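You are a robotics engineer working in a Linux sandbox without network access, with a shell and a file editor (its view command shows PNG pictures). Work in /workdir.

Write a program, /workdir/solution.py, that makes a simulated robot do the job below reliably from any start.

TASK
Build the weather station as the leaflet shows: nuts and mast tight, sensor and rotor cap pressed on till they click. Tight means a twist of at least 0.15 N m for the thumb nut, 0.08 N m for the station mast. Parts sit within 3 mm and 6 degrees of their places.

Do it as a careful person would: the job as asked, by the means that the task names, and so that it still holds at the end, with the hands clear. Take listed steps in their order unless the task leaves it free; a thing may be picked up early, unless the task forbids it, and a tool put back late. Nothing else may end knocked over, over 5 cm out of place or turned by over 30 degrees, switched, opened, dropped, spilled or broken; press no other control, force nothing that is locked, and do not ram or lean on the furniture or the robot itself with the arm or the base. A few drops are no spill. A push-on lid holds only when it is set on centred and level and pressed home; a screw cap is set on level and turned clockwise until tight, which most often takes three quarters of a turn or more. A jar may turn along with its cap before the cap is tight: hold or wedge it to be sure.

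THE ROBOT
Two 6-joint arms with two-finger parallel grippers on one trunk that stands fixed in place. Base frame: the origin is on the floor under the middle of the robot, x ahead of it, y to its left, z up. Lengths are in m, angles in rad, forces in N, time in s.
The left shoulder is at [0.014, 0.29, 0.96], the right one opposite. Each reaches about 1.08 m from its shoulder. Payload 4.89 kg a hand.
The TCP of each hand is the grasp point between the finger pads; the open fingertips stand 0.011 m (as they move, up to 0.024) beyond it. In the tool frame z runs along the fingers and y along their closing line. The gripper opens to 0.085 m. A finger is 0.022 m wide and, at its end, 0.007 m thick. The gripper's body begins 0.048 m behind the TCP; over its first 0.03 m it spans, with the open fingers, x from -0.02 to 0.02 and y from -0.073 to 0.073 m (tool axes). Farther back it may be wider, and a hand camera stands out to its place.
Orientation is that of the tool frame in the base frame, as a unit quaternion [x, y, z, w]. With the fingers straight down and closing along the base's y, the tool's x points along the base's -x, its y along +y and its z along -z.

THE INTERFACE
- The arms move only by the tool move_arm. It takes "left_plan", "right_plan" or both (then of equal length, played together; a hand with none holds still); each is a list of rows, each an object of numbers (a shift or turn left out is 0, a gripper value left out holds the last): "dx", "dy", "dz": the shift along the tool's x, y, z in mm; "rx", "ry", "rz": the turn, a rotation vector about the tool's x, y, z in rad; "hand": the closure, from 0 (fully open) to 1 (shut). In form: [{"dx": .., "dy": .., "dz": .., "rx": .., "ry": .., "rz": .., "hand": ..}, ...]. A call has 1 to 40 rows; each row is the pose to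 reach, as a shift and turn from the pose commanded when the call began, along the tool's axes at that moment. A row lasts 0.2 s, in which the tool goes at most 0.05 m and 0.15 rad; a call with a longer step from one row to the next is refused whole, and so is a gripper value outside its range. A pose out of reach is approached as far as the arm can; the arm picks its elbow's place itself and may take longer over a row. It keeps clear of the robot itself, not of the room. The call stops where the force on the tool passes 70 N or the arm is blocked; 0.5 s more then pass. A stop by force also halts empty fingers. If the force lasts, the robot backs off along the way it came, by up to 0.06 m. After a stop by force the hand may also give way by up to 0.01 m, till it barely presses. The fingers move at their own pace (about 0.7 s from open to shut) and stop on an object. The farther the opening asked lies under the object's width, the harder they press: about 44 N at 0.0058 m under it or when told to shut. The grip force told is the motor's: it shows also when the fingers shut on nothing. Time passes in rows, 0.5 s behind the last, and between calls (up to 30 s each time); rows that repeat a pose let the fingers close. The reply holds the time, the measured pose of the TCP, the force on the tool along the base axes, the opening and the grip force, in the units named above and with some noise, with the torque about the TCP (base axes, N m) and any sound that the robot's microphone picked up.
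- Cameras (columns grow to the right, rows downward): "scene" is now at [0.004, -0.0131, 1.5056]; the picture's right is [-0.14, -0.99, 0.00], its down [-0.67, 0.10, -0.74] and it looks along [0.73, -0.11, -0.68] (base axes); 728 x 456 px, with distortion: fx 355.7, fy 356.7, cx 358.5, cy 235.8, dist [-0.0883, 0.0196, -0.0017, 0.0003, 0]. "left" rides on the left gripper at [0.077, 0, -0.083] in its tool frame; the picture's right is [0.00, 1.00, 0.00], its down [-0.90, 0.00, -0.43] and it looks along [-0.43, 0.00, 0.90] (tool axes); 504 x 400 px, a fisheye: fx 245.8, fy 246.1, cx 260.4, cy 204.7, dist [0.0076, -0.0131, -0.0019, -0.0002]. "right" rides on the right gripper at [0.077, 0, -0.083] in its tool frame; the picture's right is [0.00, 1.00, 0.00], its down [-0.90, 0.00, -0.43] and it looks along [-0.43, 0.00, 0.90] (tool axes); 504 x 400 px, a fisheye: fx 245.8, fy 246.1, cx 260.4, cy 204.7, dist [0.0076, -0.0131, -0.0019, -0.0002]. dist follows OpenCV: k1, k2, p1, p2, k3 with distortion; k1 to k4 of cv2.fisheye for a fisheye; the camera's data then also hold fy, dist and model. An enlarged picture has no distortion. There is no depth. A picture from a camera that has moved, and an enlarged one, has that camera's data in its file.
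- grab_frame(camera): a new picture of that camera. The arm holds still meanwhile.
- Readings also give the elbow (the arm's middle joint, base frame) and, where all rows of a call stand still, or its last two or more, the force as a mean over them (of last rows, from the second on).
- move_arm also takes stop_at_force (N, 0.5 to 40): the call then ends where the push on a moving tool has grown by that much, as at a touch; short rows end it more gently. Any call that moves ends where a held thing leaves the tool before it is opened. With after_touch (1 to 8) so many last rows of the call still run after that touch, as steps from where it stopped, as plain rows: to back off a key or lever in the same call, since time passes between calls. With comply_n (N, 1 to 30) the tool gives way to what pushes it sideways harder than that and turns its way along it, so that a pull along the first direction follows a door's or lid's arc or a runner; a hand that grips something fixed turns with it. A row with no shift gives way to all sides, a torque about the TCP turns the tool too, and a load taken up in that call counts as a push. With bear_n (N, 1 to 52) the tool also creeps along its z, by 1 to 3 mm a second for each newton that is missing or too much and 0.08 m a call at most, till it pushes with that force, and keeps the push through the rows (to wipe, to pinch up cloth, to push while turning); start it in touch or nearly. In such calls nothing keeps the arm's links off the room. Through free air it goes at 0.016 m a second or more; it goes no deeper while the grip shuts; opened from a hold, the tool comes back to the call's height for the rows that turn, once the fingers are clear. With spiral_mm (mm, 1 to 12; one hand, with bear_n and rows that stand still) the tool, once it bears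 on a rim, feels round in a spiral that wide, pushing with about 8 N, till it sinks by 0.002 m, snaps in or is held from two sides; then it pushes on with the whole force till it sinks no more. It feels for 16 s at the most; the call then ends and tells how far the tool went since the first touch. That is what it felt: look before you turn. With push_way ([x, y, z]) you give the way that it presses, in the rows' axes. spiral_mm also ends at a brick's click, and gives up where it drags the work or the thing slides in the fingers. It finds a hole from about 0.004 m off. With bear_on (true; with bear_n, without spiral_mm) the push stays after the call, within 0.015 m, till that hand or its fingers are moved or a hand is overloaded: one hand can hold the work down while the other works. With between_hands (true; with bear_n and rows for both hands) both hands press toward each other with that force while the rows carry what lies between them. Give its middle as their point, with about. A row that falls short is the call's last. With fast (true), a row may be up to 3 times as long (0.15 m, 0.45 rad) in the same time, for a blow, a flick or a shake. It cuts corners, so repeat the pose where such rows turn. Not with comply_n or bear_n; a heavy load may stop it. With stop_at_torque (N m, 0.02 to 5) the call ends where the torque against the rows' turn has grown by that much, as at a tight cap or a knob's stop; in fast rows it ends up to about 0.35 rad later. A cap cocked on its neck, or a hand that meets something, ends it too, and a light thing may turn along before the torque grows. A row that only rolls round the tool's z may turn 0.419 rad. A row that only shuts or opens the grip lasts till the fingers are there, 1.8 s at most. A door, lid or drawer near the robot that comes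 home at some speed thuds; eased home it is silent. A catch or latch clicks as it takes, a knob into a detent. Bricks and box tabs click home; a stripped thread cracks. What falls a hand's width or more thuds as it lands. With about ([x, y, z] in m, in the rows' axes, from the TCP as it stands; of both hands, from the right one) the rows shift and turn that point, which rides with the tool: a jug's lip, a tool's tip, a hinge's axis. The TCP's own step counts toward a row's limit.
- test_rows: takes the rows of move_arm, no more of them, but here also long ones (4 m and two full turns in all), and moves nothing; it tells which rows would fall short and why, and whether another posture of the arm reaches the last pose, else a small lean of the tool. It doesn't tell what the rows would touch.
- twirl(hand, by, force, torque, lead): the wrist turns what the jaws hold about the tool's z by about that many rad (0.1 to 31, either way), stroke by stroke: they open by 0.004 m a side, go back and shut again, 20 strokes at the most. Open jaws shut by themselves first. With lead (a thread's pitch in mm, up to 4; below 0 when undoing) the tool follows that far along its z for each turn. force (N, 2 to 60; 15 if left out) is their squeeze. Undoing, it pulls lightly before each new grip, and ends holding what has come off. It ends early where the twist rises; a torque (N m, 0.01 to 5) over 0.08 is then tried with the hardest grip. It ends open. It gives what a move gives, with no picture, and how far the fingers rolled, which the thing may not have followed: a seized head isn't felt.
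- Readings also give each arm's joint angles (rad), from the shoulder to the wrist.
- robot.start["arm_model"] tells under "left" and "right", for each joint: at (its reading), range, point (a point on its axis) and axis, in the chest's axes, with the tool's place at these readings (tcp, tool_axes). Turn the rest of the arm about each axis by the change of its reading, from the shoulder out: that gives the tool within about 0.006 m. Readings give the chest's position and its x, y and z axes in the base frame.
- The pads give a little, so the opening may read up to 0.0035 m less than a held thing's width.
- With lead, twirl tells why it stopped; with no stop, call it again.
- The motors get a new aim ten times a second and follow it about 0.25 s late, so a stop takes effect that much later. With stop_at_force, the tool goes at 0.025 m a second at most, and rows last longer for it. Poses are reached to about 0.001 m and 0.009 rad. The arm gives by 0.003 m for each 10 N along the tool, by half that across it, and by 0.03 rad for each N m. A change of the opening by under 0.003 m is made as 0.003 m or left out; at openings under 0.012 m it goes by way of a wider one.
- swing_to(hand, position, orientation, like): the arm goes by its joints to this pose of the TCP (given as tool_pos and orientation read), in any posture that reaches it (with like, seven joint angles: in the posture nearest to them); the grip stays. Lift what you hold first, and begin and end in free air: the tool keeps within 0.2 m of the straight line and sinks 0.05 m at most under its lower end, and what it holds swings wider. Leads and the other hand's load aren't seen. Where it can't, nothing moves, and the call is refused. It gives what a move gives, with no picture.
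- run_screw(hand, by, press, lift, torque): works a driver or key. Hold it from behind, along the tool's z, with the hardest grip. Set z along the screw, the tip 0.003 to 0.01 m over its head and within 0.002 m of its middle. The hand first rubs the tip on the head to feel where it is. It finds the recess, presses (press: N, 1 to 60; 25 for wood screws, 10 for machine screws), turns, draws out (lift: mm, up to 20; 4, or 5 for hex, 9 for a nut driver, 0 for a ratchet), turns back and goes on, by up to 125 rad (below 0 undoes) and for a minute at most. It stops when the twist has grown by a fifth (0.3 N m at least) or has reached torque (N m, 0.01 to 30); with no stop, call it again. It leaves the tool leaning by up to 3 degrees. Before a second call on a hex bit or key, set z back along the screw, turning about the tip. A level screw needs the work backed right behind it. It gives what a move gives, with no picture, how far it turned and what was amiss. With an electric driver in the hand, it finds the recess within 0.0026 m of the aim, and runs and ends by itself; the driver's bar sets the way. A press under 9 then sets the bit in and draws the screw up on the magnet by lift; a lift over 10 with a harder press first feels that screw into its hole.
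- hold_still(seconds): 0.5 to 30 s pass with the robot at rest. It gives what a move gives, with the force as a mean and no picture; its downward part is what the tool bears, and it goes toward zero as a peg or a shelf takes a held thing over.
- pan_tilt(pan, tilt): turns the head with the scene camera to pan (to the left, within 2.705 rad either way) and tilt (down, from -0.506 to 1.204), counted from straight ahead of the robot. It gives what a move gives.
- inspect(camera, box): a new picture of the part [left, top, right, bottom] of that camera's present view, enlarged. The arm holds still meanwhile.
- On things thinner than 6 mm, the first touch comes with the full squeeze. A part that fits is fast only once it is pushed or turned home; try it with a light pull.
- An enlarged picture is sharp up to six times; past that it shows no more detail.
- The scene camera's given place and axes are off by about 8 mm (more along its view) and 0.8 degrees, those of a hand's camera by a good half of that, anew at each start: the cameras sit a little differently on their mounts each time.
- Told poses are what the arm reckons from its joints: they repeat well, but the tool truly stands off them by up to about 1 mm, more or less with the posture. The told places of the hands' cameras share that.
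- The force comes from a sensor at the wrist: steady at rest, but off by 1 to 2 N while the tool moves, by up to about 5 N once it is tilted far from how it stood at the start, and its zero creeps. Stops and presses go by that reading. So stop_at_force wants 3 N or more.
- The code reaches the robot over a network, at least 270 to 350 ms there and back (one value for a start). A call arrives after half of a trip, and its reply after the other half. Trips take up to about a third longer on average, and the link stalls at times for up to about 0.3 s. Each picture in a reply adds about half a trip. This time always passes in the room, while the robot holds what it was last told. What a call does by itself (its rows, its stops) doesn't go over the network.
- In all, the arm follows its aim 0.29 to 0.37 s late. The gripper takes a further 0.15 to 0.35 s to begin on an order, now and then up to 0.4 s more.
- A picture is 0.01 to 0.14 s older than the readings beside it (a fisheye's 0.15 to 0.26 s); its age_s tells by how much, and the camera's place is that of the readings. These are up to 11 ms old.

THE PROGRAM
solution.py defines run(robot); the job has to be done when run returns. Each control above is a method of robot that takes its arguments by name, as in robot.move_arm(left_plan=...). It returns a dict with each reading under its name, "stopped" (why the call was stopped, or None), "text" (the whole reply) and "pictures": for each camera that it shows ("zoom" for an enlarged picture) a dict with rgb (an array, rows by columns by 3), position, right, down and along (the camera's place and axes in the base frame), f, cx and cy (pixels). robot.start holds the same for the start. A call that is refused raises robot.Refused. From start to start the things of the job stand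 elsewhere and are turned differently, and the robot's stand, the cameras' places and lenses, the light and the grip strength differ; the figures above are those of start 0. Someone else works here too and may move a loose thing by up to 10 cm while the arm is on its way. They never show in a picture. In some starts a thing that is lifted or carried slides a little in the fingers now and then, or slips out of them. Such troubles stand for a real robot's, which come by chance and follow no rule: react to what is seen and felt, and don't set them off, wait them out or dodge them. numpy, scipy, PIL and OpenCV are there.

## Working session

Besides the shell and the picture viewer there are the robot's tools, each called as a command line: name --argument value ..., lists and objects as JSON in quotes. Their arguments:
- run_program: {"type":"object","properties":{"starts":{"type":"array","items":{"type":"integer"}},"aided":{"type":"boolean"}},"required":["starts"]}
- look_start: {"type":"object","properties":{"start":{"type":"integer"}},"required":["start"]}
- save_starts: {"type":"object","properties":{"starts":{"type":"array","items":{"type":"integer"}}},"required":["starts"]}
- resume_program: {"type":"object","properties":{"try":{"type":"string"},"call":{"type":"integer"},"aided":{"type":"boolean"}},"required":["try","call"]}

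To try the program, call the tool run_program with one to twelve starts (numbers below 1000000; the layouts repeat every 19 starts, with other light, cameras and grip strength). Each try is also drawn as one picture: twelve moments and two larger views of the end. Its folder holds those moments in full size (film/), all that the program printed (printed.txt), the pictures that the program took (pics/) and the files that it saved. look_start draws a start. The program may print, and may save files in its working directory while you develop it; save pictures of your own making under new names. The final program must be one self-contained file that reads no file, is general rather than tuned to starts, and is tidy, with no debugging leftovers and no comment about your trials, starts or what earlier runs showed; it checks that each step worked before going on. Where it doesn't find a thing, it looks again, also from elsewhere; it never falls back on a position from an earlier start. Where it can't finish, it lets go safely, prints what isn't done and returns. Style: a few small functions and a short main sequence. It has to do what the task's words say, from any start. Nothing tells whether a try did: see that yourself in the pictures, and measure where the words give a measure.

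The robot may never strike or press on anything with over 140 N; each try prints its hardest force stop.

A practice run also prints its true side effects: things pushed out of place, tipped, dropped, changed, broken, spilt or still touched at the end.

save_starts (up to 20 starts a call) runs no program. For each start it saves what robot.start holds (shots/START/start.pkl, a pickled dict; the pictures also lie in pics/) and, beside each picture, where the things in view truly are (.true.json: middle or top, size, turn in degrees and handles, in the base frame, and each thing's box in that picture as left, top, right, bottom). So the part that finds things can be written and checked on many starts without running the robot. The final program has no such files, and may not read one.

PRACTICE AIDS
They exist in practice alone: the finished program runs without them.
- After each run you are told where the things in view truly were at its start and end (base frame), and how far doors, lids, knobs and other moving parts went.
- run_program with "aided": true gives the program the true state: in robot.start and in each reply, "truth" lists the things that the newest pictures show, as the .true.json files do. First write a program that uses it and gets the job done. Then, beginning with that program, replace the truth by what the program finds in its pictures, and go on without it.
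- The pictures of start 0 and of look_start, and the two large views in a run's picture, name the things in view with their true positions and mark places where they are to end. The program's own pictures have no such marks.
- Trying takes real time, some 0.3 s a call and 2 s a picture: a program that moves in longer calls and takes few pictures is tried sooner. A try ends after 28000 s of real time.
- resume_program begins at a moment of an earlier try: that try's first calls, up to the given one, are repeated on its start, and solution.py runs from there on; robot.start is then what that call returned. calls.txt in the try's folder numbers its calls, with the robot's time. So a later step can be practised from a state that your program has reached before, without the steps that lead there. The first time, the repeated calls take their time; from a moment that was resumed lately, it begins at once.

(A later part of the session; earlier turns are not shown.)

run_program --starts '[0,91,97,99,100,102]'

```text
start 0: the program ran to its end; ended at 2605 s after 702 calls; force stops 0; side effects: none; picture: runs/021_start0/film.png
truly, at the start (base frame, m): station foot middle [0.877, -0.193, 0.802], turned 4.0 degrees; shield louvre middle [0.716, -0.094, 0.747], turned -63.0 degrees; shield louvre middle [0.786, 0.075, 0.747], turned -165.0 degrees; shield roof middle [0.906, -0.068, 0.753], turned 163.0 degrees; shield spacer middle [0.654, 0.22, 0.748], turned -5.0 degrees; shield spacer middle [0.674, 0.137, 0.748], turned -108.0 degrees; shield spacer middle [0.695, 0.072, 0.748], turned 75.0 degrees; shield spacer middle [0.96, 0.329, 0.748], turned -37.0 degrees; shield spacer middle [0.801, -0.103, 0.748], turned 88.0 degrees; shield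 spacer middle [0.913, 0.021, 0.748], turned -134.0 degrees; wind vane middle [0.988, -0.43, 0.754], turned 120.0 degrees; spindle collar middle [0.638, -0.512, 0.749], turned 122.0 degrees; rotor hub middle [0.785, -0.629, 0.748], turned 140.0 degrees; wind cup middle [0.657, -0.436, 0.748], turned 53.0 degrees; wind cup middle [0.757, -0.432, 0.756], turned 144.0 degrees; wind cup middle [0.651, -0.268, 0.747], turned 112.0 degrees
truly, at the end (base frame, m): station foot middle [0.7, -0.09, 0.802], turned 72.0 degrees; shield louvre middle [0.7, -0.09, 0.821], turned 72.0 degrees; shield louvre middle [0.7, -0.09, 0.802], turned -108.0 degrees; shield roof middle [0.7, -0.09, 0.846], turned -108.0 degrees; shield spacer middle [0.689, -0.126, 0.836], turned -11.0 degrees; shield spacer middle [0.688, -0.125, 0.817], turned -111.0 degrees; shield spacer middle [0.711, -0.053, 0.798], turned 82.0 degrees; shield spacer middle [0.712, -0.054, 0.836], turned 64.0 degrees; shield spacer middle [0.712, -0.054, 0.817], turned -133.0 degrees; wind vane middle [0.696, -0.103, 0.913], turned 71.0 degrees; spindle collar middle [0.7, -0.09, 0.926], turned 117.0 degrees; rotor hub middle [0.7, -0.091, 0.943], turned 172.0 degrees; wind cup middle [0.711, -0.13, 0.954], turned -70.0 degrees; wind cup middle [0.66, -0.081, 0.954], turned 172.0 degrees; wind cup middle [0.729, -0.06, 0.954], turned 52.0 degrees; air sensor middle [0.7, -0.09, 0.807], turned 161.0 degrees
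Trying again: the spacer slipped out.
Trying again: the nut is not on its seat.
Trying again: the mast is not tight: None.
Trying again: the cup sits badly in the fingers.
The weather station is built.
calls 702 t 2604 cpu 89

start 91: the program ran to its end; ended at 2143 s after 688 calls; force stops 0; side effects: none; picture: runs/021_start91/film.png
truly, at the start (base frame, m): station foot middle [0.784, -0.153, 0.802], turned -90.0 degrees; shield louvre middle [0.654, 0.059, 0.747], turned -84.0 degrees; shield louvre middle [0.649, -0.134, 0.747], turned 66.0 degrees; shield roof middle [0.844, 0.066, 0.753], turned 172.0 degrees; shield spacer middle [0.647, 0.27, 0.748], turned 20.0 degrees; shield spacer middle [0.93, -0.036, 0.748], turned -94.0 degrees; shield spacer middle [0.978, 0.177, 0.748], turned -1.0 degrees; shield spacer middle [0.985, 0.328, 0.748], turned 102.0 degrees; shield spacer middle [0.844, 0.006, 0.748], turned 29.0 degrees; shield spacer middle [0.737, -0.011, 0.748], turned 23.0 degrees; wind vane middle [0.936, -0.192, 0.754], turned 149.0 degrees; spindle collar middle [0.682, -0.36, 0.749], turned 95.0 degrees; rotor hub middle [0.666, -0.465, 0.748], turned -72.0 degrees; wind cup middle [0.65, -0.34, 0.747], turned 59.0 degrees; wind cup middle [0.986, -0.461, 0.747], turned 56.0 degrees; wind cup middle [0.914, -0.47, 0.749], turned 65.0 degrees
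truly, at the end (base frame, m): station foot middle [0.685, -0.135, 0.802], turned -90.0 degrees; shield louvre middle [0.685, -0.135, 0.802], turned -90.0 degrees; shield louvre middle [0.685, -0.135, 0.821], turned 90.0 degrees; shield roof middle [0.685, -0.134, 0.846], turned 90.0 degrees; shield spacer middle [0.685, -0.172, 0.817], turned 7.0 degrees; shield spacer middle [0.684, -0.097, 0.817], turned -101.0 degrees; shield spacer middle [0.684, -0.097, 0.836], turned 1.0 degrees; shield spacer middle [0.684, -0.172, 0.836], turned 106.0 degrees; shield spacer middle [0.684, -0.173, 0.798], turned 47.0 degrees; wind vane middle [0.688, -0.121, 0.913], turned -102.0 degrees; spindle collar middle [0.685, -0.134, 0.926], turned 114.0 degrees; rotor hub middle [0.685, -0.134, 0.943], turned 167.0 degrees; wind cup middle [0.645, -0.121, 0.954], turned 167.0 degrees; wind cup middle [0.716, -0.107, 0.954], turned 47.0 degrees; wind cup middle [0.693, -0.175, 0.954], turned -73.0 degrees; air sensor middle [0.685, -0.135, 0.807], turned 165.0 degrees
Trying again: the nut is not on its seat.
Trying again: the cup does not go on.
The weather station is built.
calls 688 t 2142 cpu 88

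start 97: the program ran to its end; ended at 2395 s after 730 calls; force stops 0; side effects: none; picture: runs/021_start97/film.png
truly, at the start (base frame, m): station foot middle [0.709, -0.157, 0.802], turned -166.0 degrees; shield louvre middle [0.736, 0.007, 0.747], turned 72.0 degrees; shield louvre middle [0.953, 0.123, 0.747], turned 101.0 degrees; shield roof middle [0.888, -0.029, 0.753], turned 176.0 degrees; shield spacer middle [0.879, 0.13, 0.747], turned -119.0 degrees; shield spacer middle [0.63, -0.025, 0.748], turned 109.0 degrees; shield spacer middle [0.899, 0.285, 0.748], turned -120.0 degrees; shield spacer middle [0.775, 0.099, 0.748], turned -34.0 degrees; shield spacer middle [0.666, 0.152, 0.748], turned -96.0 degrees; shield spacer middle [0.75, 0.302, 0.748], turned -69.0 degrees; wind vane middle [0.937, -0.253, 0.754], turned 110.0 degrees; spindle collar middle [0.637, -0.459, 0.749], turned 0.0 degrees; rotor hub middle [1.037, -0.241, 0.748], turned -29.0 degrees; wind cup middle [0.71, -0.271, 0.748], turned 58.0 degrees; wind cup middle [0.79, -0.581, 0.747], turned -164.0 degrees; wind cup middle [0.914, -0.555, 0.747], turned -118.0 degrees
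truly, at the end (base frame, m): station foot middle [0.714, -0.09, 0.802], turned -166.0 degrees; shield louvre middle [0.714, -0.089, 0.821], turned -166.0 degrees; shield louvre middle [0.715, -0.09, 0.802], turned -165.0 degrees; shield roof middle [0.715, -0.09, 0.846], turned -166.0 degrees; shield spacer middle [0.678, -0.099, 0.817], turned 51.0 degrees; shield spacer middle [0.751, -0.081, 0.798], turned 124.0 degrees; shield spacer middle [0.678, -0.099, 0.836], turned -134.0 degrees; shield spacer middle [0.678, -0.099, 0.798], turned -53.0 degrees; shield spacer middle [0.751, -0.08, 0.817], turned -103.0 degrees; shield spacer middle [0.751, -0.081, 0.836], turned -83.0 degrees; wind vane middle [0.729, -0.086, 0.913], turned -166.0 degrees; spindle collar middle [0.715, -0.09, 0.926], turned -40.0 degrees; rotor hub middle [0.715, -0.09, 0.943], turned -46.0 degrees; wind cup middle [0.674, -0.096, 0.954], turned -166.0 degrees; wind cup middle [0.731, -0.051, 0.954], turned 73.0 degrees; wind cup middle [0.741, -0.122, 0.954], turned -46.0 degrees
Trying again: the sensor slipped out.
Trying again: the nut is not on its seat.
Trying again: the mast is not tight: None.
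Trying again: the collar slipped out.
Trying again: the cup was not between the fingers.
The weather station is built.
calls 730 t 2395 cpu 105

start 99: the program ran to its end; ended at 2175 s after 658 calls; force stops 0; side effects: none; picture: runs/021_start99/film.png
truly, at the start (base frame, m): station foot middle [0.961, -0.161, 0.802], turned 131.0 degrees; shield louvre middle [0.748, -0.016, 0.747], turned -75.0 degrees; shield louvre middle [0.868, 0.054, 0.747], turned -70.0 degrees; shield roof middle [0.985, 0.161, 0.753], turned -100.0 degrees; shield spacer middle [0.963, 0.347, 0.748], turned 68.0 degrees; shield spacer middle [0.697, 0.237, 0.748], turned -50.0 degrees; shield spacer middle [0.822, -0.149, 0.748], turned 93.0 degrees; shield spacer middle [0.76, 0.16, 0.756], turned -5.0 degrees; shield spacer middle [0.682, 0.076, 0.748], turned 74.0 degrees; shield spacer middle [0.973, 0.04, 0.748], turned -39.0 degrees; wind vane middle [0.737, -0.353, 0.756], turned -178.0 degrees; spindle collar middle [0.734, -0.262, 0.749], turned -63.0 degrees; rotor hub middle [0.777, -0.62, 0.748], turned -62.0 degrees; wind cup middle [0.723, -0.496, 0.748], turned -62.0 degrees; wind cup middle [0.962, -0.429, 0.747], turned -153.0 degrees; wind cup middle [0.923, -0.476, 0.753], turned -177.0 degrees
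truly, at the end (base frame, m): station foot middle [0.731, -0.082, 0.811], turned 162.0 degrees; shield louvre middle [0.779, -0.146, 0.747], turned -90.0 degrees; shield louvre middle [0.765, 0.375, 0.747], turned 0.0 degrees; shield roof middle [0.985, 0.161, 0.753], turned -100.0 degrees; shield spacer middle [0.963, 0.347, 0.748], turned 68.0 degrees; shield spacer middle [0.697, 0.237, 0.748], turned -50.0 degrees; shield spacer middle [0.767, -0.093, 0.811], turned -4.0 degrees; shield spacer middle [0.695, -0.085, 0.801], turned 21.0 degrees; shield spacer middle [0.695, -0.07, 0.802], turned -11.0 degrees; shield spacer middle [0.973, 0.04, 0.748], turned -39.0 degrees; wind vane middle [0.737, -0.353, 0.756], turned -178.0 degrees; spindle collar middle [0.734, -0.262, 0.749], turned -63.0 degrees; rotor hub middle [0.777, -0.62, 0.748], turned -62.0 degrees; wind cup middle [0.723, -0.496, 0.748], turned -62.0 degrees; wind cup middle [0.962, -0.429, 0.747], turned -153.0 degrees; wind cup middle [0.923, -0.476, 0.753], turned -177.0 degrees
Trying again: the louvre is no longer there.
Trying again: the spacer is not on its seat.
Trying again: the spacer is not on its seat.
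Trying again: the fingers met something beside the spacer.
Trying again: the fingers met something beside the spacer.
Trying again: the foot is not where it was.
Trying again: the louvre does not go on.
Trying again: the louvre does not go on.
Trying again: the louvre does not go on.
Trying again: the louvre does not go on.
Trying again: the louvre does not go on.
Trying again: the louvre sits badly in the fingers.
Trying again: the louvre sits badly in the fingers.
Not finished: the louvre sits badly in the fingers. Not yet put on: louvre, spacer, spacer, louvre, spacer, spacer, roof, nut, nut, mast, vane, collar, hub, cup, cup, cup, cap.
calls 658 t 2175 cpu 83

start 100: the program ran to its end; ended at 2409 s after 763 calls; force stops 0; side effects: none; picture: runs/021_start100/film.png
truly, at the start (base frame, m): station foot middle [0.838, -0.168, 0.802], turned -179.0 degrees; shield louvre middle [0.71, -0.015, 0.747], turned -94.0 degrees; shield louvre middle [0.8, -0.023, 0.747], turned -99.0 degrees; shield roof middle [0.88, -0.015, 0.753], turned -90.0 degrees; shield spacer middle [0.682, -0.23, 0.748], turned 64.0 degrees; shield spacer middle [0.637, -0.087, 0.748], turned -77.0 degrees; shield spacer middle [0.974, -0.035, 0.748], turned 20.0 degrees; shield spacer middle [0.703, 0.076, 0.748], turned -111.0 degrees; shield spacer middle [0.886, 0.277, 0.748], turned -78.0 degrees; shield spacer middle [0.784, 0.234, 0.748], turned 178.0 degrees; wind vane middle [0.757, -0.306, 0.754], turned 42.0 degrees; spindle collar middle [0.793, -0.661, 0.749], turned 69.0 degrees; rotor hub middle [0.72, -0.683, 0.748], turned 86.0 degrees; wind cup middle [0.979, -0.516, 0.747], turned -25.0 degrees; wind cup middle [0.748, -0.533, 0.756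], turned -178.0 degrees; wind cup middle [0.953, -0.292, 0.748], turned -123.0 degrees
truly, at the end (base frame, m): station foot middle [0.745, -0.045, 0.802], turned -89.0 degrees; shield louvre middle [0.744, -0.044, 0.802], turned -90.0 degrees; shield louvre middle [0.745, -0.044, 0.821], turned -89.0 degrees; shield roof middle [0.745, -0.044, 0.846], turned -89.0 degrees; shield spacer middle [0.744, -0.082, 0.836], turned 157.0 degrees; shield spacer middle [0.744, -0.006, 0.798], turned -59.0 degrees; shield spacer middle [0.744, -0.006, 0.817], turned 11.0 degrees; shield spacer middle [0.744, -0.082, 0.798], turned -134.0 degrees; shield spacer middle [0.745, -0.082, 0.817], turned -159.0 degrees; wind vane middle [0.74, -0.031, 0.913], turned -71.0 degrees; spindle collar middle [0.745, -0.044, 0.926], turned 109.0 degrees; rotor hub middle [0.745, -0.044, 0.943], turned 154.0 degrees; wind cup middle [0.763, 0.256, 0.747], turned -22.0 degrees; wind cup middle [0.781, -0.024, 0.954], turned 34.0 degrees; wind cup middle [0.744, -0.085, 0.954], turned -85.0 degrees; air sensor middle [0.745, -0.045, 0.807], turned 91.0 degrees
Trying again: the spacer slipped out.
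Trying again: the vane slipped out.
Trying again: the vane slipped out.
Trying again: the vane slipped out.
Trying again: the cup does not go on.
The weather station is built.
calls 763 t 2409 cpu 108

start 102: the program ran to its end; ended at 1946 s after 652 calls; force stops 0; side effects: none; picture: runs/021_start102/film.png
truly, at the start (base frame, m): station foot middle [0.905, -0.267, 0.802], turned -4.0 degrees; shield louvre middle [0.683, -0.209, 0.747], turned -179.0 degrees; shield louvre middle [0.859, 0.248, 0.747], turned -1.0 degrees; shield roof middle [0.852, -0.057, 0.753], turned -101.0 degrees; shield spacer middle [0.678, -0.031, 0.748], turned 79.0 degrees; shield spacer middle [0.754, 0.038, 0.756], turned -94.0 degrees; shield spacer middle [1.012, -0.037, 0.748], turned 153.0 degrees; shield spacer middle [0.818, -0.166, 0.748], turned 165.0 degrees; shield spacer middle [0.961, -0.135, 0.748], turned -79.0 degrees; shield spacer middle [0.778, -0.135, 0.748], turned 85.0 degrees; wind vane middle [0.706, -0.323, 0.754], turned 177.0 degrees; spindle collar middle [0.702, -0.274, 0.749], turned 160.0 degrees; rotor hub middle [0.856, -0.761, 0.748], turned 15.0 degrees; wind cup middle [0.676, -0.257, 0.747], turned 14.0 degrees; wind cup middle [0.721, -0.117, 0.748], turned 122.0 degrees; wind cup middle [0.923, -0.658, 0.747], turned -17.0 degrees
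truly, at the end (base frame, m): station foot middle [0.684, -0.075, 0.802], turned 86.0 degrees; shield louvre middle [0.684, -0.076, 0.802], turned -93.0 degrees; shield louvre middle [0.685, -0.074, 0.821], turned -94.0 degrees; shield roof middle [0.685, -0.076, 0.846], turned -94.0 degrees; shield spacer middle [0.687, -0.037, 0.817], turned 77.0 degrees; shield spacer middle [0.687, -0.037, 0.798], turned -101.0 degrees; shield spacer middle [0.687, -0.038, 0.836], turned 161.0 degrees; shield spacer middle [0.682, -0.112, 0.836], turned -67.0 degrees; wind vane middle [0.684, -0.09, 0.913], turned 85.0 degrees; spindle collar middle [0.685, -0.076, 0.926], turned -149.0 degrees; rotor hub middle [0.685, -0.076, 0.943], turned 86.0 degrees; wind cup middle [0.692, -0.035, 0.954], turned 86.0 degrees; wind cup middle [0.646, -0.09, 0.954], turned -154.0 degrees; wind cup middle [0.717, -0.102, 0.954], turned -34.0 degrees; air sensor middle [0.684, -0.075, 0.807], turned -59.0 degrees; thumb nut middle [0.687, -0.037, 0.854], turned 145.0 degrees
Trying again: the nut is not on its seat.
Trying again: the nut is not on its seat.
The weather station is built.
calls 652 t 1946 cpu 93
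```

```bash
cd /workdir
for s in 0 91 97 100 102; do echo == $s; grep "twirl\|stop_at_torque\|bear_n': [1-5][05]" runs/021_start$s/log.txt | cut -c1-12,19-330 | sed "s/   */ /g;s/{'hand'[^}]*}//;s/; the commanded pose.*//" | tail -n +3 | cut -c1-230; done | head -60
```

```text
== 0
 367 950.8 [twirl left ] z=136.7 w=37.2 F=[-0.7, -0.5, 0.4] fingers rolled: 18.675 | strokes: 7
 368 1013.7 [twirl left ] z=134.1 w=37.2 F=[-0.1, -0.4, 0.0] fingers rolled: 15.708 | strokes: 6
 369 1050.2 [twirl left ] z=133.4 w=36.1 F=[0.1, -0.7, -0.5] fingers rolled: 3.997 | strokes: 4 | stopped: the twist at the wrist rose to the torque asked for
 421 1220.6 [twirl right ] z=136.3 w=37.2 F=[-0.1, 0.4, -1.0] fingers rolled: 18.5 | strokes: 7
 422 1284.2 [twirl right ] z=133.4 w=36.1 F=[-0.4, 0.7, -0.8] fingers rolled: 15.708 | strokes: 6
 423 1319.7 [twirl right ] z=132.8 w=36.1 F=[-0.2, 0.5, -1.1] fingers rolled: 3.979 | strokes: 4 | stopped: the twist at the wrist rose to the torque asked for
 447 1430.7 [twirl right ] z=193.5 w=12.9 F=[-0.9, 0.6, -1.0] fingers rolled: 17.977 | strokes: 7
 448 1492.3 [twirl right ] z=192.3 w=12.9 F=[-0.4, 0.4, -0.9] fingers rolled: 9.425 | strokes: 8
 449 1553.6 [twirl right ] z=191.7 w=12.9 F=[-0.4, 1.1, -0.8] fingers rolled: 15.708 | strokes: 6
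 450 1615.9 [twirl right ] z=190.2 w=12.9 F=[-0.4, 1.1, -0.6] fingers rolled: 15.708 | strokes: 6
 451 1677.5 [twirl right ] z=189.9 w=12.9 F=[-0.6, 0.5, -0.5] fingers rolled: 15.708 | strokes: 6
 458 1760.8 [twirl right ] z=189.2 w=12.9 F=[-0.5, 0.5, -0.2] fingers rolled: 8.971 | strokes: 10
 459 1823.2 [twirl right ] z=189.6 w=12.9 F=[-0.4, 0.3, -1.1] fingers rolled: 6.178 | strokes: 9
 460 1894.6 [twirl right ] z=188.9 w=12.9 F=[-0.4, 0.5, -0.3] fingers rolled: 9.495 | strokes: 10
 461 1959.1 [twirl right ] z=188.6 w=12.9 F=[-0.6, 0.3, -0.2] fingers rolled: 6.196 | strokes: 9
 462 2030.4 [twirl right ] z=189.8 w=12.9 F=[-0.6, 0.3, -0.4] fingers rolled: 5.655 | strokes: 9 | stopped: it turns too hard, or the strokes slip, at about 0.14 N m
 468 2048.8 [move_arm right {'stop_at_torque': 0.15}] z=151.2 w=20.1 F=[-1.6, 1.4, -1.9] stopped in row 18 (right hand): the torque grew by the amount asked
 698 2593.9 [move_arm right {'bear_n': 15}] z=261.6 w=0.0 F=[-1.5, -0.1, 14.5] 
 699 2596.5 [move_arm right {'bear_n': 30}] z=260.3 w=0.0 F=[-2.2, 0.1, 29.7] heard: snap
== 91
 348 861.2 [twirl right ] z=137.9 w=37.4 F=[0.2, 1.3, -0.2] fingers rolled: 18.5 | strokes: 7
 349 925.2 [twirl right ] z=136.4 w=37.4 F=[0.3, 1.3, 0.2] fingers rolled: 15.708 | strokes: 6
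 350 960.8 [twirl right ] z=136.6 w=37.1 F=[0.1, 0.9, 0.3] fingers rolled: 3.962 | strokes: 4 | stopped: the twist at the wrist rose to the torque asked for
 394 1121.1 [twirl left ] z=136.8 w=37.1 F=[0.5, 0.0, 0.0] fingers rolled: 18.675 | strokes: 7
 395 1184.8 [twirl left ] z=134.0 w=37.1 F=[0.9, -0.4, 0.3] fingers rolled: 15.708 | strokes: 6
 396 1220.2 [twirl left ] z=133.3 w=36.4 F=[0.4, -0.4, -0.2] fingers rolled: 3.526 | strokes: 4 | stopped: the twist at the wrist rose to the torque asked for
 422 1339.8 [twirl right ] z=195.0 w=13.0 F=[0.6, 1.0, 0.3] fingers rolled: 18.151 | strokes: 7
 423 1407.6 [twirl right ] z=193.9 w=13.0 F=[0.2, 1.2, 0.1] fingers rolled: 7.138 | strokes: 8 | stopped: it turns too hard, or the strokes slip, at about 0.07 N m
 429 1427.0 [move_arm right {'stop_at_torque': 0.15}] z=156.0 w=20.2 F=[-1.1, 2.9, 1.5] stopped in row 19 (right hand): the torque grew by the amount asked
 684 2132.1 [move_arm right {'bear_n': 15}] z=261.7 w=0.0 F=[-1.2, 1.2, 15.0] 
 685 2134.7 [move_arm right {'bear_n': 30}] z=260.6 w=0.0 F=[-4.7, -0.6, 30.8] heard: snap
== 97
 411 1005.0 [twirl right ] z=135.6 w=37.2 F=[1.3, 0.2, -0.5] fingers rolled: 17.802 | strokes: 7
 412 1069.3 [twirl right ] z=133.6 w=37.2 F=[1.8, -0.1, -0.4] fingers rolled: 15.708 | strokes: 6
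 413 1105.4 [twirl right ] z=133.5 w=36.5 F=[1.2, -0.3, -0.8] fingers rolled: 4.416 | strokes: 4 | stopped: the twist at the wrist rose to the torque asked for
 447 1238.8 [twirl right ] z=137.1 w=38.0 F=[1.2, -0.3, 0.0] fingers rolled: 18.5 | strokes: 7
 448 1302.7 [twirl right ] z=135.3 w=37.6 F=[1.2, -0.5, -0.4] fingers rolled: 15.708 | strokes: 6
 449 1338.0 [twirl right ] z=135.1 w=37.2 F=[1.8, 0.1, -0.2] fingers rolled: 3.787 | strokes: 4 | stopped: the twist at the wrist rose to the torque asked for
 473 1447.0 [twirl right ] z=193.1 w=12.9 F=[1.5, 0.0, 0.2] fingers rolled: 17.802 | strokes: 7
 474 1515.8 [twirl right ] z=192.7 w=12.9 F=[1.7, -0.3, 0.0] fingers rolled: 8.395 | strokes: 9
 475 1578.2 [twirl right ] z=191.7 w=12.9 F=[1.3, -0.3, 0.1] fingers rolled: 16.755 | strokes: 6
 476 1640.6 [twirl right ] z=190.7 w=12.9 F=[1.5, 0.2, -0.3] fingers rolled: 15.708 | strokes: 6
 477 1703.5 [twirl right ] z=190.5 w=12.9 F=[1.8, 0.5, -0.4] fingers rolled: 15.533 | strokes: 6
 484 1787.5 [twirl right ] z=190.0 w=12.9 F=[1.8, 0.0, -0.6] fingers rolled: 8.954 | strokes: 10
 485 1851.0 [twirl right ] z=190.2 w=12.9 F=[1.4, -0.3, -0.8] fingers rolled: 5.376 | strokes: 9 | stopped: it turns too hard, or the strokes slip, at about 0.11 N m
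 491 1867.3 [move_arm right {'stop_at_torque': 0.15}] z=151.9 w=19.8 F=[-0.2, 1.2, -0.9] stopped in row 12 (right hand): the torque grew by the amount asked
 727 2386.9 [move_arm right {'bear_n': 15}] z=260.0 w=0.0 F=[0.0, -0.4, 15.0] heard: snap
== 100
 404 980.8 [twirl left ] z=137.2 w=37.1 F=[-0.1, -0.9, 0.0] fingers rolled: 18.5 | strokes: 7
 405 1043.2 [twirl left ] z=134.6 w=37.1 F=[-0.2, -1.4, -0.1] fingers rolled: 15.708 | strokes: 6
 406 1078.5 [twirl left ] z=134.5 w=36.5 F=[0.3, -0.8, 0.2] fingers rolled: 4.014 | strokes: 4 | stopped: the twist at the wrist rose to the torque asked for
 432 1190.4 [twirl left ] z=136.5 w=37.1 F=[0.1, 0.0, 0.1] fingers rolled: 18.5 | strokes: 7
 433 1253.0 [twirl left ] z=134.4 w=37.1 F=[0.0, -0.5, 0.1] fingers rolled: 15.708 | strokes: 6
 434 1287.7 [twirl left ] z=133.7 w=36.5 F=[-0.3, -0.3, 0.0] fingers rolled: 4.014 | strokes: 4 | stopped: the twist at the wrist rose to the torque asked for
 459 1402.4 [twirl right ] z=192.8 w=12.8 F=[0.7, -0.4, 0.9] fingers rolled: 17.802 | strokes: 7
 460 1479.0 [twirl right ] z=192.2 w=12.8 F=[1.3, 0.1, 0.3] fingers rolled: 15.062 | strokes: 8
 461 1549.4 [twirl right ] z=191.4 w=12.8 F=[1.2, -0.1, 0.2] fingers rolled: 19.373 | strokes: 7
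 462 1634.5 [twirl right ] z=191.2 w=12.8 F=[1.4, 0.2, 0.6] fingers rolled: 9.599 | strokes: 11 | stopped: it turns too hard, or the strokes slip, at about 0.10 N m
 468 1650.7 [move_arm right {'stop_at_torque': 0.15}] z=152.8 w=19.2 F=[1.6, 1.2, 3.1] stopped in row 14 (right hand): the torque grew by the amount asked
```

View /workdir/runs/021_start102/film.png

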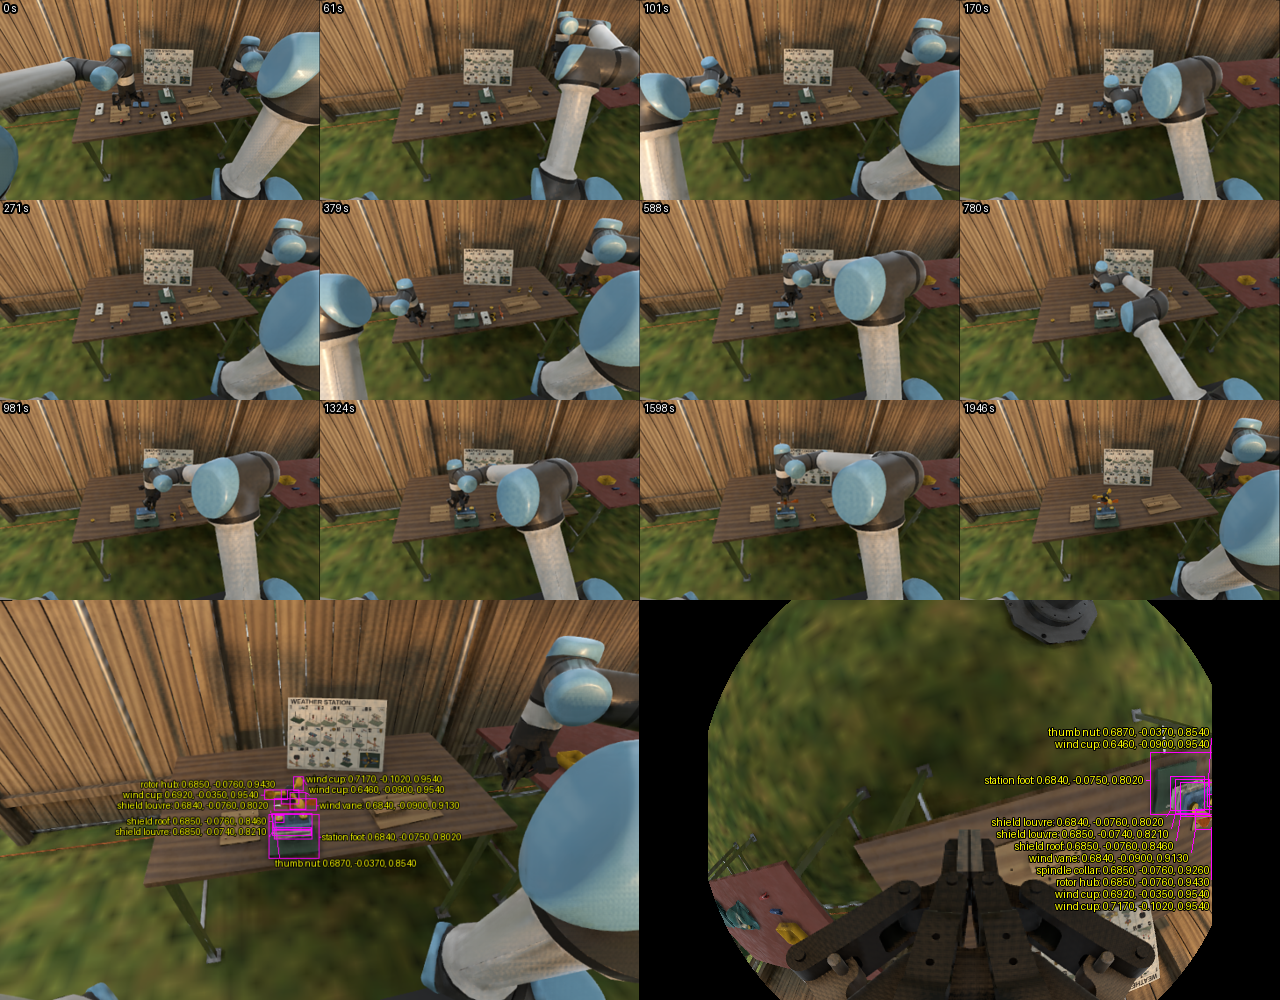

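```bash
cd /workdir && ls && wc -l src/*.py
```

```text
__pycache__
bundle.py
core0.py
d1.py
data.py
dev.py
ed.py
exp.py
explib.py
f.sh
lib.py
mk.sh
mock.py
mont.py
noroute.pkl
old
pics
replay.py
runs
shapefit.py
shots
solution.py
src
start0
t12.py
t4.py
t6.py
tmp
   70 src/a_geometry.py
  177 src/b_shapes.py
  246 src/c_vision.py
  330 src/d_find.py
  254 src/e_arm.py
  203 src/f_plan.py
  244 src/g_hands.py
  267 src/h_job.py
 1791 total
```

```bash
cd /workdir && cat src/h_job.py
```

```text
# ---------------------------------------------------------------- the job

# A part goes on its host at an offset. It meets its pin so high over its seat (entry), stays proud by
# so much till it is pressed or screwed home, or is left to slide down the last bit by itself.
Step = collections.namedtuple('Step', 'kind host offset entry proud slide', defaults=(0, 0))


def on_rods(kind, height, **rest):
    return [Step(kind, 'foot', pose((x, 0, height)), 125 - height, **rest) for x in (-ROD_X, ROD_X)]


STEPS = [
    Step('sensor', 'foot', pose(50 * UP), 8, proud=1.3),
    *on_rods('spacer', 50, slide=8), Step('louvre', 'foot', pose(55 * UP), 59),
    *on_rods('spacer', 69, slide=6), Step('louvre', 'foot', pose(74 * UP), 40),
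    *on_rods('spacer', 88, slide=6), Step('roof', 'foot', pose(93 * UP), 21),
    *on_rods('nut', 107, proud=5.4),
    Step('mast', 'roof', pose(14 * UP), 12, proud=4),
    Step('vane', 'mast', pose(51.5 * UP), 69.5),
    Step('collar', 'mast', pose(69 * UP), 52, slide=6),
    Step('hub', 'mast', pose(87 * UP), 34),
    *[Step('cup', 'hub', third @ pose((SOCKET_X, 0, 15.6)), 13) for third in THIRDS],
    Step('cap', 'hub', pose(26 * UP), 8, proud=1.5)]


def host_of(scene, step):
    return next(thing for thing in scene.station if thing.kind == step.host)


def seat_of(scene, step):
    return host_of(scene, step).T @ step.offset


def hover_of(step):
    """How high over its seat a part is clear of its pin."""
    return step.entry + (22 if step.kind in PLATES else 12)


def seat_limits(step):
    """How far the tool may lean as it sets the part on, and the room that it needs."""
    steepest = .06 if step.kind in ('nut', 'mast') else .8
    return steepest, dict(play=8, rise=hover_of(step) - step.slide, askew=.06)


def seat_poses(scene, step):
    return alike(step.kind, lifted(seat_of(scene, step), step.slide))


def label_side(foot, view):
    """The foot's pose with its lettering toward -y, as the leaflet shows it."""
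    green = view.colours()['green']
    strip = box(np.arange(-50, 50), np.arange(-54, -34), [12])

    def plain(T):
        return cv2.remap(green, np.float32(view.project(carried(T, strip)))[None], None, 0).mean()
    return min(alike('foot', foot.T), key=plain)


def stand_foot(arms):
    """Stands the foot where both hands reach it from above, and makes it the station."""
    scene = arms[0].scene
    for _ in range(4):
        foot, views = find(arms, 'foot')
        T, in_the_way = plan_site(arms, foot)
        scene.site = T[:3, 3]
        if norm(T - foot.T) < 25:
            break
        for thing in in_the_way:
            thing, views = examine(arms, thing)
            if thing:
                relay(arms, thing, views, [nearest(arms, thing.middle)])
        if not in_the_way:
            picks = pick_options(arms, foot)
            places = [Options(arm, 'foot', alike('foot', lifted(T, 1)), scene.things(but=foot), .5)
                      for arm in arms]
            if not (plan := best_pair(picks, places)):
                break
            take(plan[0], plan[2], foot, views)
            set_down(plan[0].arm, plan[1].T[plan[2]] @ inv(plan[1].G[plan[2]]))
    else:
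        foot, views = find(arms, 'foot')
    foot.T, scene.site = label_side(foot, views[0]), foot.T[:3, 3]
    scene.loose.remove(foot)
    scene.station.append(foot)


def bring(arms, step):
    """Gets the step's part into a hand that can set it on its seat. Gives that arm."""
    scene, (steepest, limits) = arms[0].scene, seat_limits(step)
    for _ in range(4):
        thing, views = find(arms, step.kind)
        picks = pick_options(arms, thing)
        places = [Options(arm, step.kind, seat_poses(scene, step), scene.things(but=thing),
                          steepest, **limits) for arm in arms]
        if plan := best_pair(picks, places):
            take(plan[0], plan[2], thing, views)
            return plan[0].arm
        for pick, place in zip(picks, places[::-1]):
            if TURNS[step.kind] < 3 and (plan := plan_handover(arms, thing, pick, place)):
                give, keep, meeting = plan
                take(pick, give, thing, views)
                hand_over(pick.arm, place.arm, meeting, place.G[keep], place.widths[keep])
                return place.arm
        users = [place.arm for place in places if place.possible.any()] or arms
        relay(arms, thing, views, arms if step.kind == 'cup' else [nearest(users, thing.middle)], places)
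    raise Mishap(f'the {step.kind} could not be brought to its seat')


def seat_goal(arm, step, like):
    """The tool's pose that has the held part on its seat; one near the present one, if like."""
    T = seat_poses(arm.scene, step) @ arm.grasp
    steepest, limits = seat_limits(step)
    cost = efforts(arm, T[None], np.array([arm.width]), arm.scene.things(), steepest + .1,
                   margin=-2, **limits)[0]
    cost += like * norm(turn_of(inv(arm.T) @ T), axis=1)
    if not np.isfinite(cost.min()):
        raise Mishap(f'the {step.kind} sits badly in the fingers')
    return T[cost.argmin()]


def lower(arm, step, goal):
    """Lowers the held part onto its pin, feeling round for the hole where it is stopped."""
    entry, end = step.entry - step.slide, 0 if step.slide else step.proud - 3
    home = goal[2, 3] + step.proud + min(4, (entry - step.proud) / 2)
    arm.line(lifted(goal, entry + 4))
    for feel in (False, True, True):
        if feel:
            arm.move([arm.T] * 3, bear_n=9, spiral_mm=3.5, push_way=(-arm.T[2, :3]).tolist())
        arm.touch(lifted(arm.T, goal[2, 3] + end - arm.T[2, 3]), slow=(3, entry - end))
        if arm.T[2, 3] < home:
            return True
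    return False


def is_seated(scene, step, views, least):
    """Whether the step's part shows on its seat with at least that share of its edges."""
    seat = lifted(seat_of(scene, step), step.proud)
    part = Thing(step.kind, seat)
    share = settle(part, views, scene.station, (.7, .7, 1.5, .002, .002, .02))
    if share > least and all(abs(part.T[:3, 3] - seat[:3, 3]) < (3, 3, 4)):
        part.T = lifted(part.T, seat[2, 3] - part.T[2, 3])
        scene.admit(part, scene.station)
        return True


def look_over(arms, step):
    """Looks down on the step's seat, to see just where it is, and whether the part fell onto it."""
    scene, host = arms[0].scene, host_of(arms[0].scene, step)
    seat = seat_of(scene, step)[:3, 3]
    arm = min(arms, key=lambda arm: norm(arm.T[:3, 3] - seat))
    top = arm.view(seat + step.entry * UP, 210, 65)
    if host.kind == 'hub':
        scene.follow_rotor(host, top)
    if scene.sight(host, top) < .3:
        raise Mishap(f'the {host.kind} is not where it was')
    return step.kind in scene.lost and is_seated(scene, step, [top, arm.view(seat, 230, 75, .6)], .5)


def mount(arms, step):
    """Brings a part and sets it on its seat."""
    if look_over(arms, step):
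        return
    arm, scene = bring(arms, step), arms[0].scene
    part = arm.held
    for attempt in range(3):
        arm.go(lifted(seat_goal(arm, step, .3 if attempt else .05), hover_of(step) - step.slide))
        scene.sight(host_of(scene, step), check_grasp(arm))
        arm.heard, before = '', arm.T
        if lower(arm, step, seat_goal(arm, step, 5)):
            break
        arm.line(lifted(arm.T, before[2, 3] - arm.T[2, 3]), 8)
    else:
        raise Mishap(f'the {step.kind} does not go on')
    let_go(arm, hover_of(step) + 25)
    if not is_seated(scene, step, [arm.look(part.middle, part.shape.radius + 25)], .25):
        scene.lose(part)
        raise Mishap(f'the {step.kind} is not on its seat')


def upright_grip(arms, part, centre, width, tilts=(0,), depth=5., sweep=(0,)):
    """The arm and tool pose best suited to grip a part of the station at that height on its axis."""
    turns, tilts = box(np.arange(0, 2 * pi, pi / 12), tilts, [0]).T[:2]
    T = down(point(part.T, centre * UP), turns, tilts) @ pose((depth - fingertip(width)) * UP)
    axis, found = pose(part.T[:3, 3]), []
    for arm in arms:
        cost = sum(efforts(arm, (axis @ spin(a) @ inv(axis) @ T)[None], np.array([width]),
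                           arm.scene.things(but=part), .7, play=PLAY * (width > 0))[0] for a in sweep)
        cost += .1 * norm(turn_of(inv(arm.T) @ T), axis=1) + norm(arm.T[:3, 3] - part.middle) / 500
        found.append((cost.min(), arm, T[cost.argmin()]))
    cost, arm, T = min(found, key=lambda entry: entry[0])
    if not np.isfinite(cost):
        raise Mishap(f'the {part.kind} is out of reach')
    return arm, T


def press_home(arms, part):
    """Presses on the part's top with shut fingers, harder and harder, till it clicks."""
    if not any('snap' in arm.heard for arm in arms):
        arm, T = upright_grip(arms, part, part.shape.corners[:, 2].max(), 0, depth=0)
        arm.go(lifted(T, 15), 0)
        arm.touch(lifted(T, -5), slow=(5,))
        for force in (15, 30, 50):
            if 'snap' not in arm.heard:
                arm.move([arm.T] * 8, bear_n=force)
        arm.line(lifted(T, 50))
        if 'snap' not in arm.heard:
            raise Mishap(f'the {part.kind} did not click')


def screw_down(arms, part):
    """Twirls the nut or the mast down its thread till the twist rises."""
    frame, width, _ = SITES[part.kind][0]
    arm, T = upright_grip(arms, part, frame[2, 3], width, depth=5 if part.kind == 'nut' else 12)
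    arm.go(lifted(T, 20), width + PLAY)
    arm.touch(T)
    for _ in range(5):
        why = arm.call('twirl', hand=arm.name, by=20, lead=1, torque=.22)['stopped']
        if why:
            break
    part.T = lifted(part.T, arm.T[2, 3] - T[2, 3])
    let_go(arm, 60)
    if not ('torque asked' in str(why) or part.kind == 'mast' and 'too hard' in str(why)):
        raise Mishap(f'the {part.kind} is not tight: {why}')


def tighten(arms, mast):
    """The spindle is too thin to pass on much twist, so the mast's body gets the last turn."""
    frame, width, _ = SITES['mast'][1]
    arm, T = upright_grip(arms, mast, frame[2, 3], width, (-.55, .55), 12, (0, -.3, -.6))
    arm.go(lifted(T, 20), width + PLAY)
    arm.touch(T)
    arm.move([arm.T], 0)
    axis = pose(mast.T[:3, 3])
    why = arm.move(axis @ spin(np.linspace(-.015, -.6, 40)) @ inv(axis) @ arm.T, stop_at_torque=.15)
    let_go(arm)
    if 'torque' not in str(why):
        raise Mishap('the mast is not yet tight')


FINISH = dict(sensor=[press_home], nut=[screw_down], mast=[screw_down, tighten], cap=[press_home])


def run(robot):
    scene = Scene()
    arms = left, right = [Arm(robot, name, scene) for name in ('left', 'right')]
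    left.other, right.other = right, left
    try:
        persist(arms, survey, tries=3)
        persist(arms, stand_foot)
        for step in STEPS:
            for arm in arms:
                arm.heard = ''
            persist(arms, mount, step)
            for finish in FINISH.get(step.kind, ()):
                persist(arms, finish, scene.station[-1], tries=4)
            scene.station[-1].T[2, 3] = seat_of(scene, step)[2, 3]
        print('The weather station is built.')
    except Unfinished as reason:
        left_over = ', '.join(step.kind for step in STEPS[max(len(scene.station) - 1, 0):])
        print(f'Not finished: {reason}. Not yet put on: {left_over}.')
    for arm in arms:
        with contextlib.suppress(Mishap):
            if arm.held:
                put_aside(arm)
            arm.go(arm.home)
```

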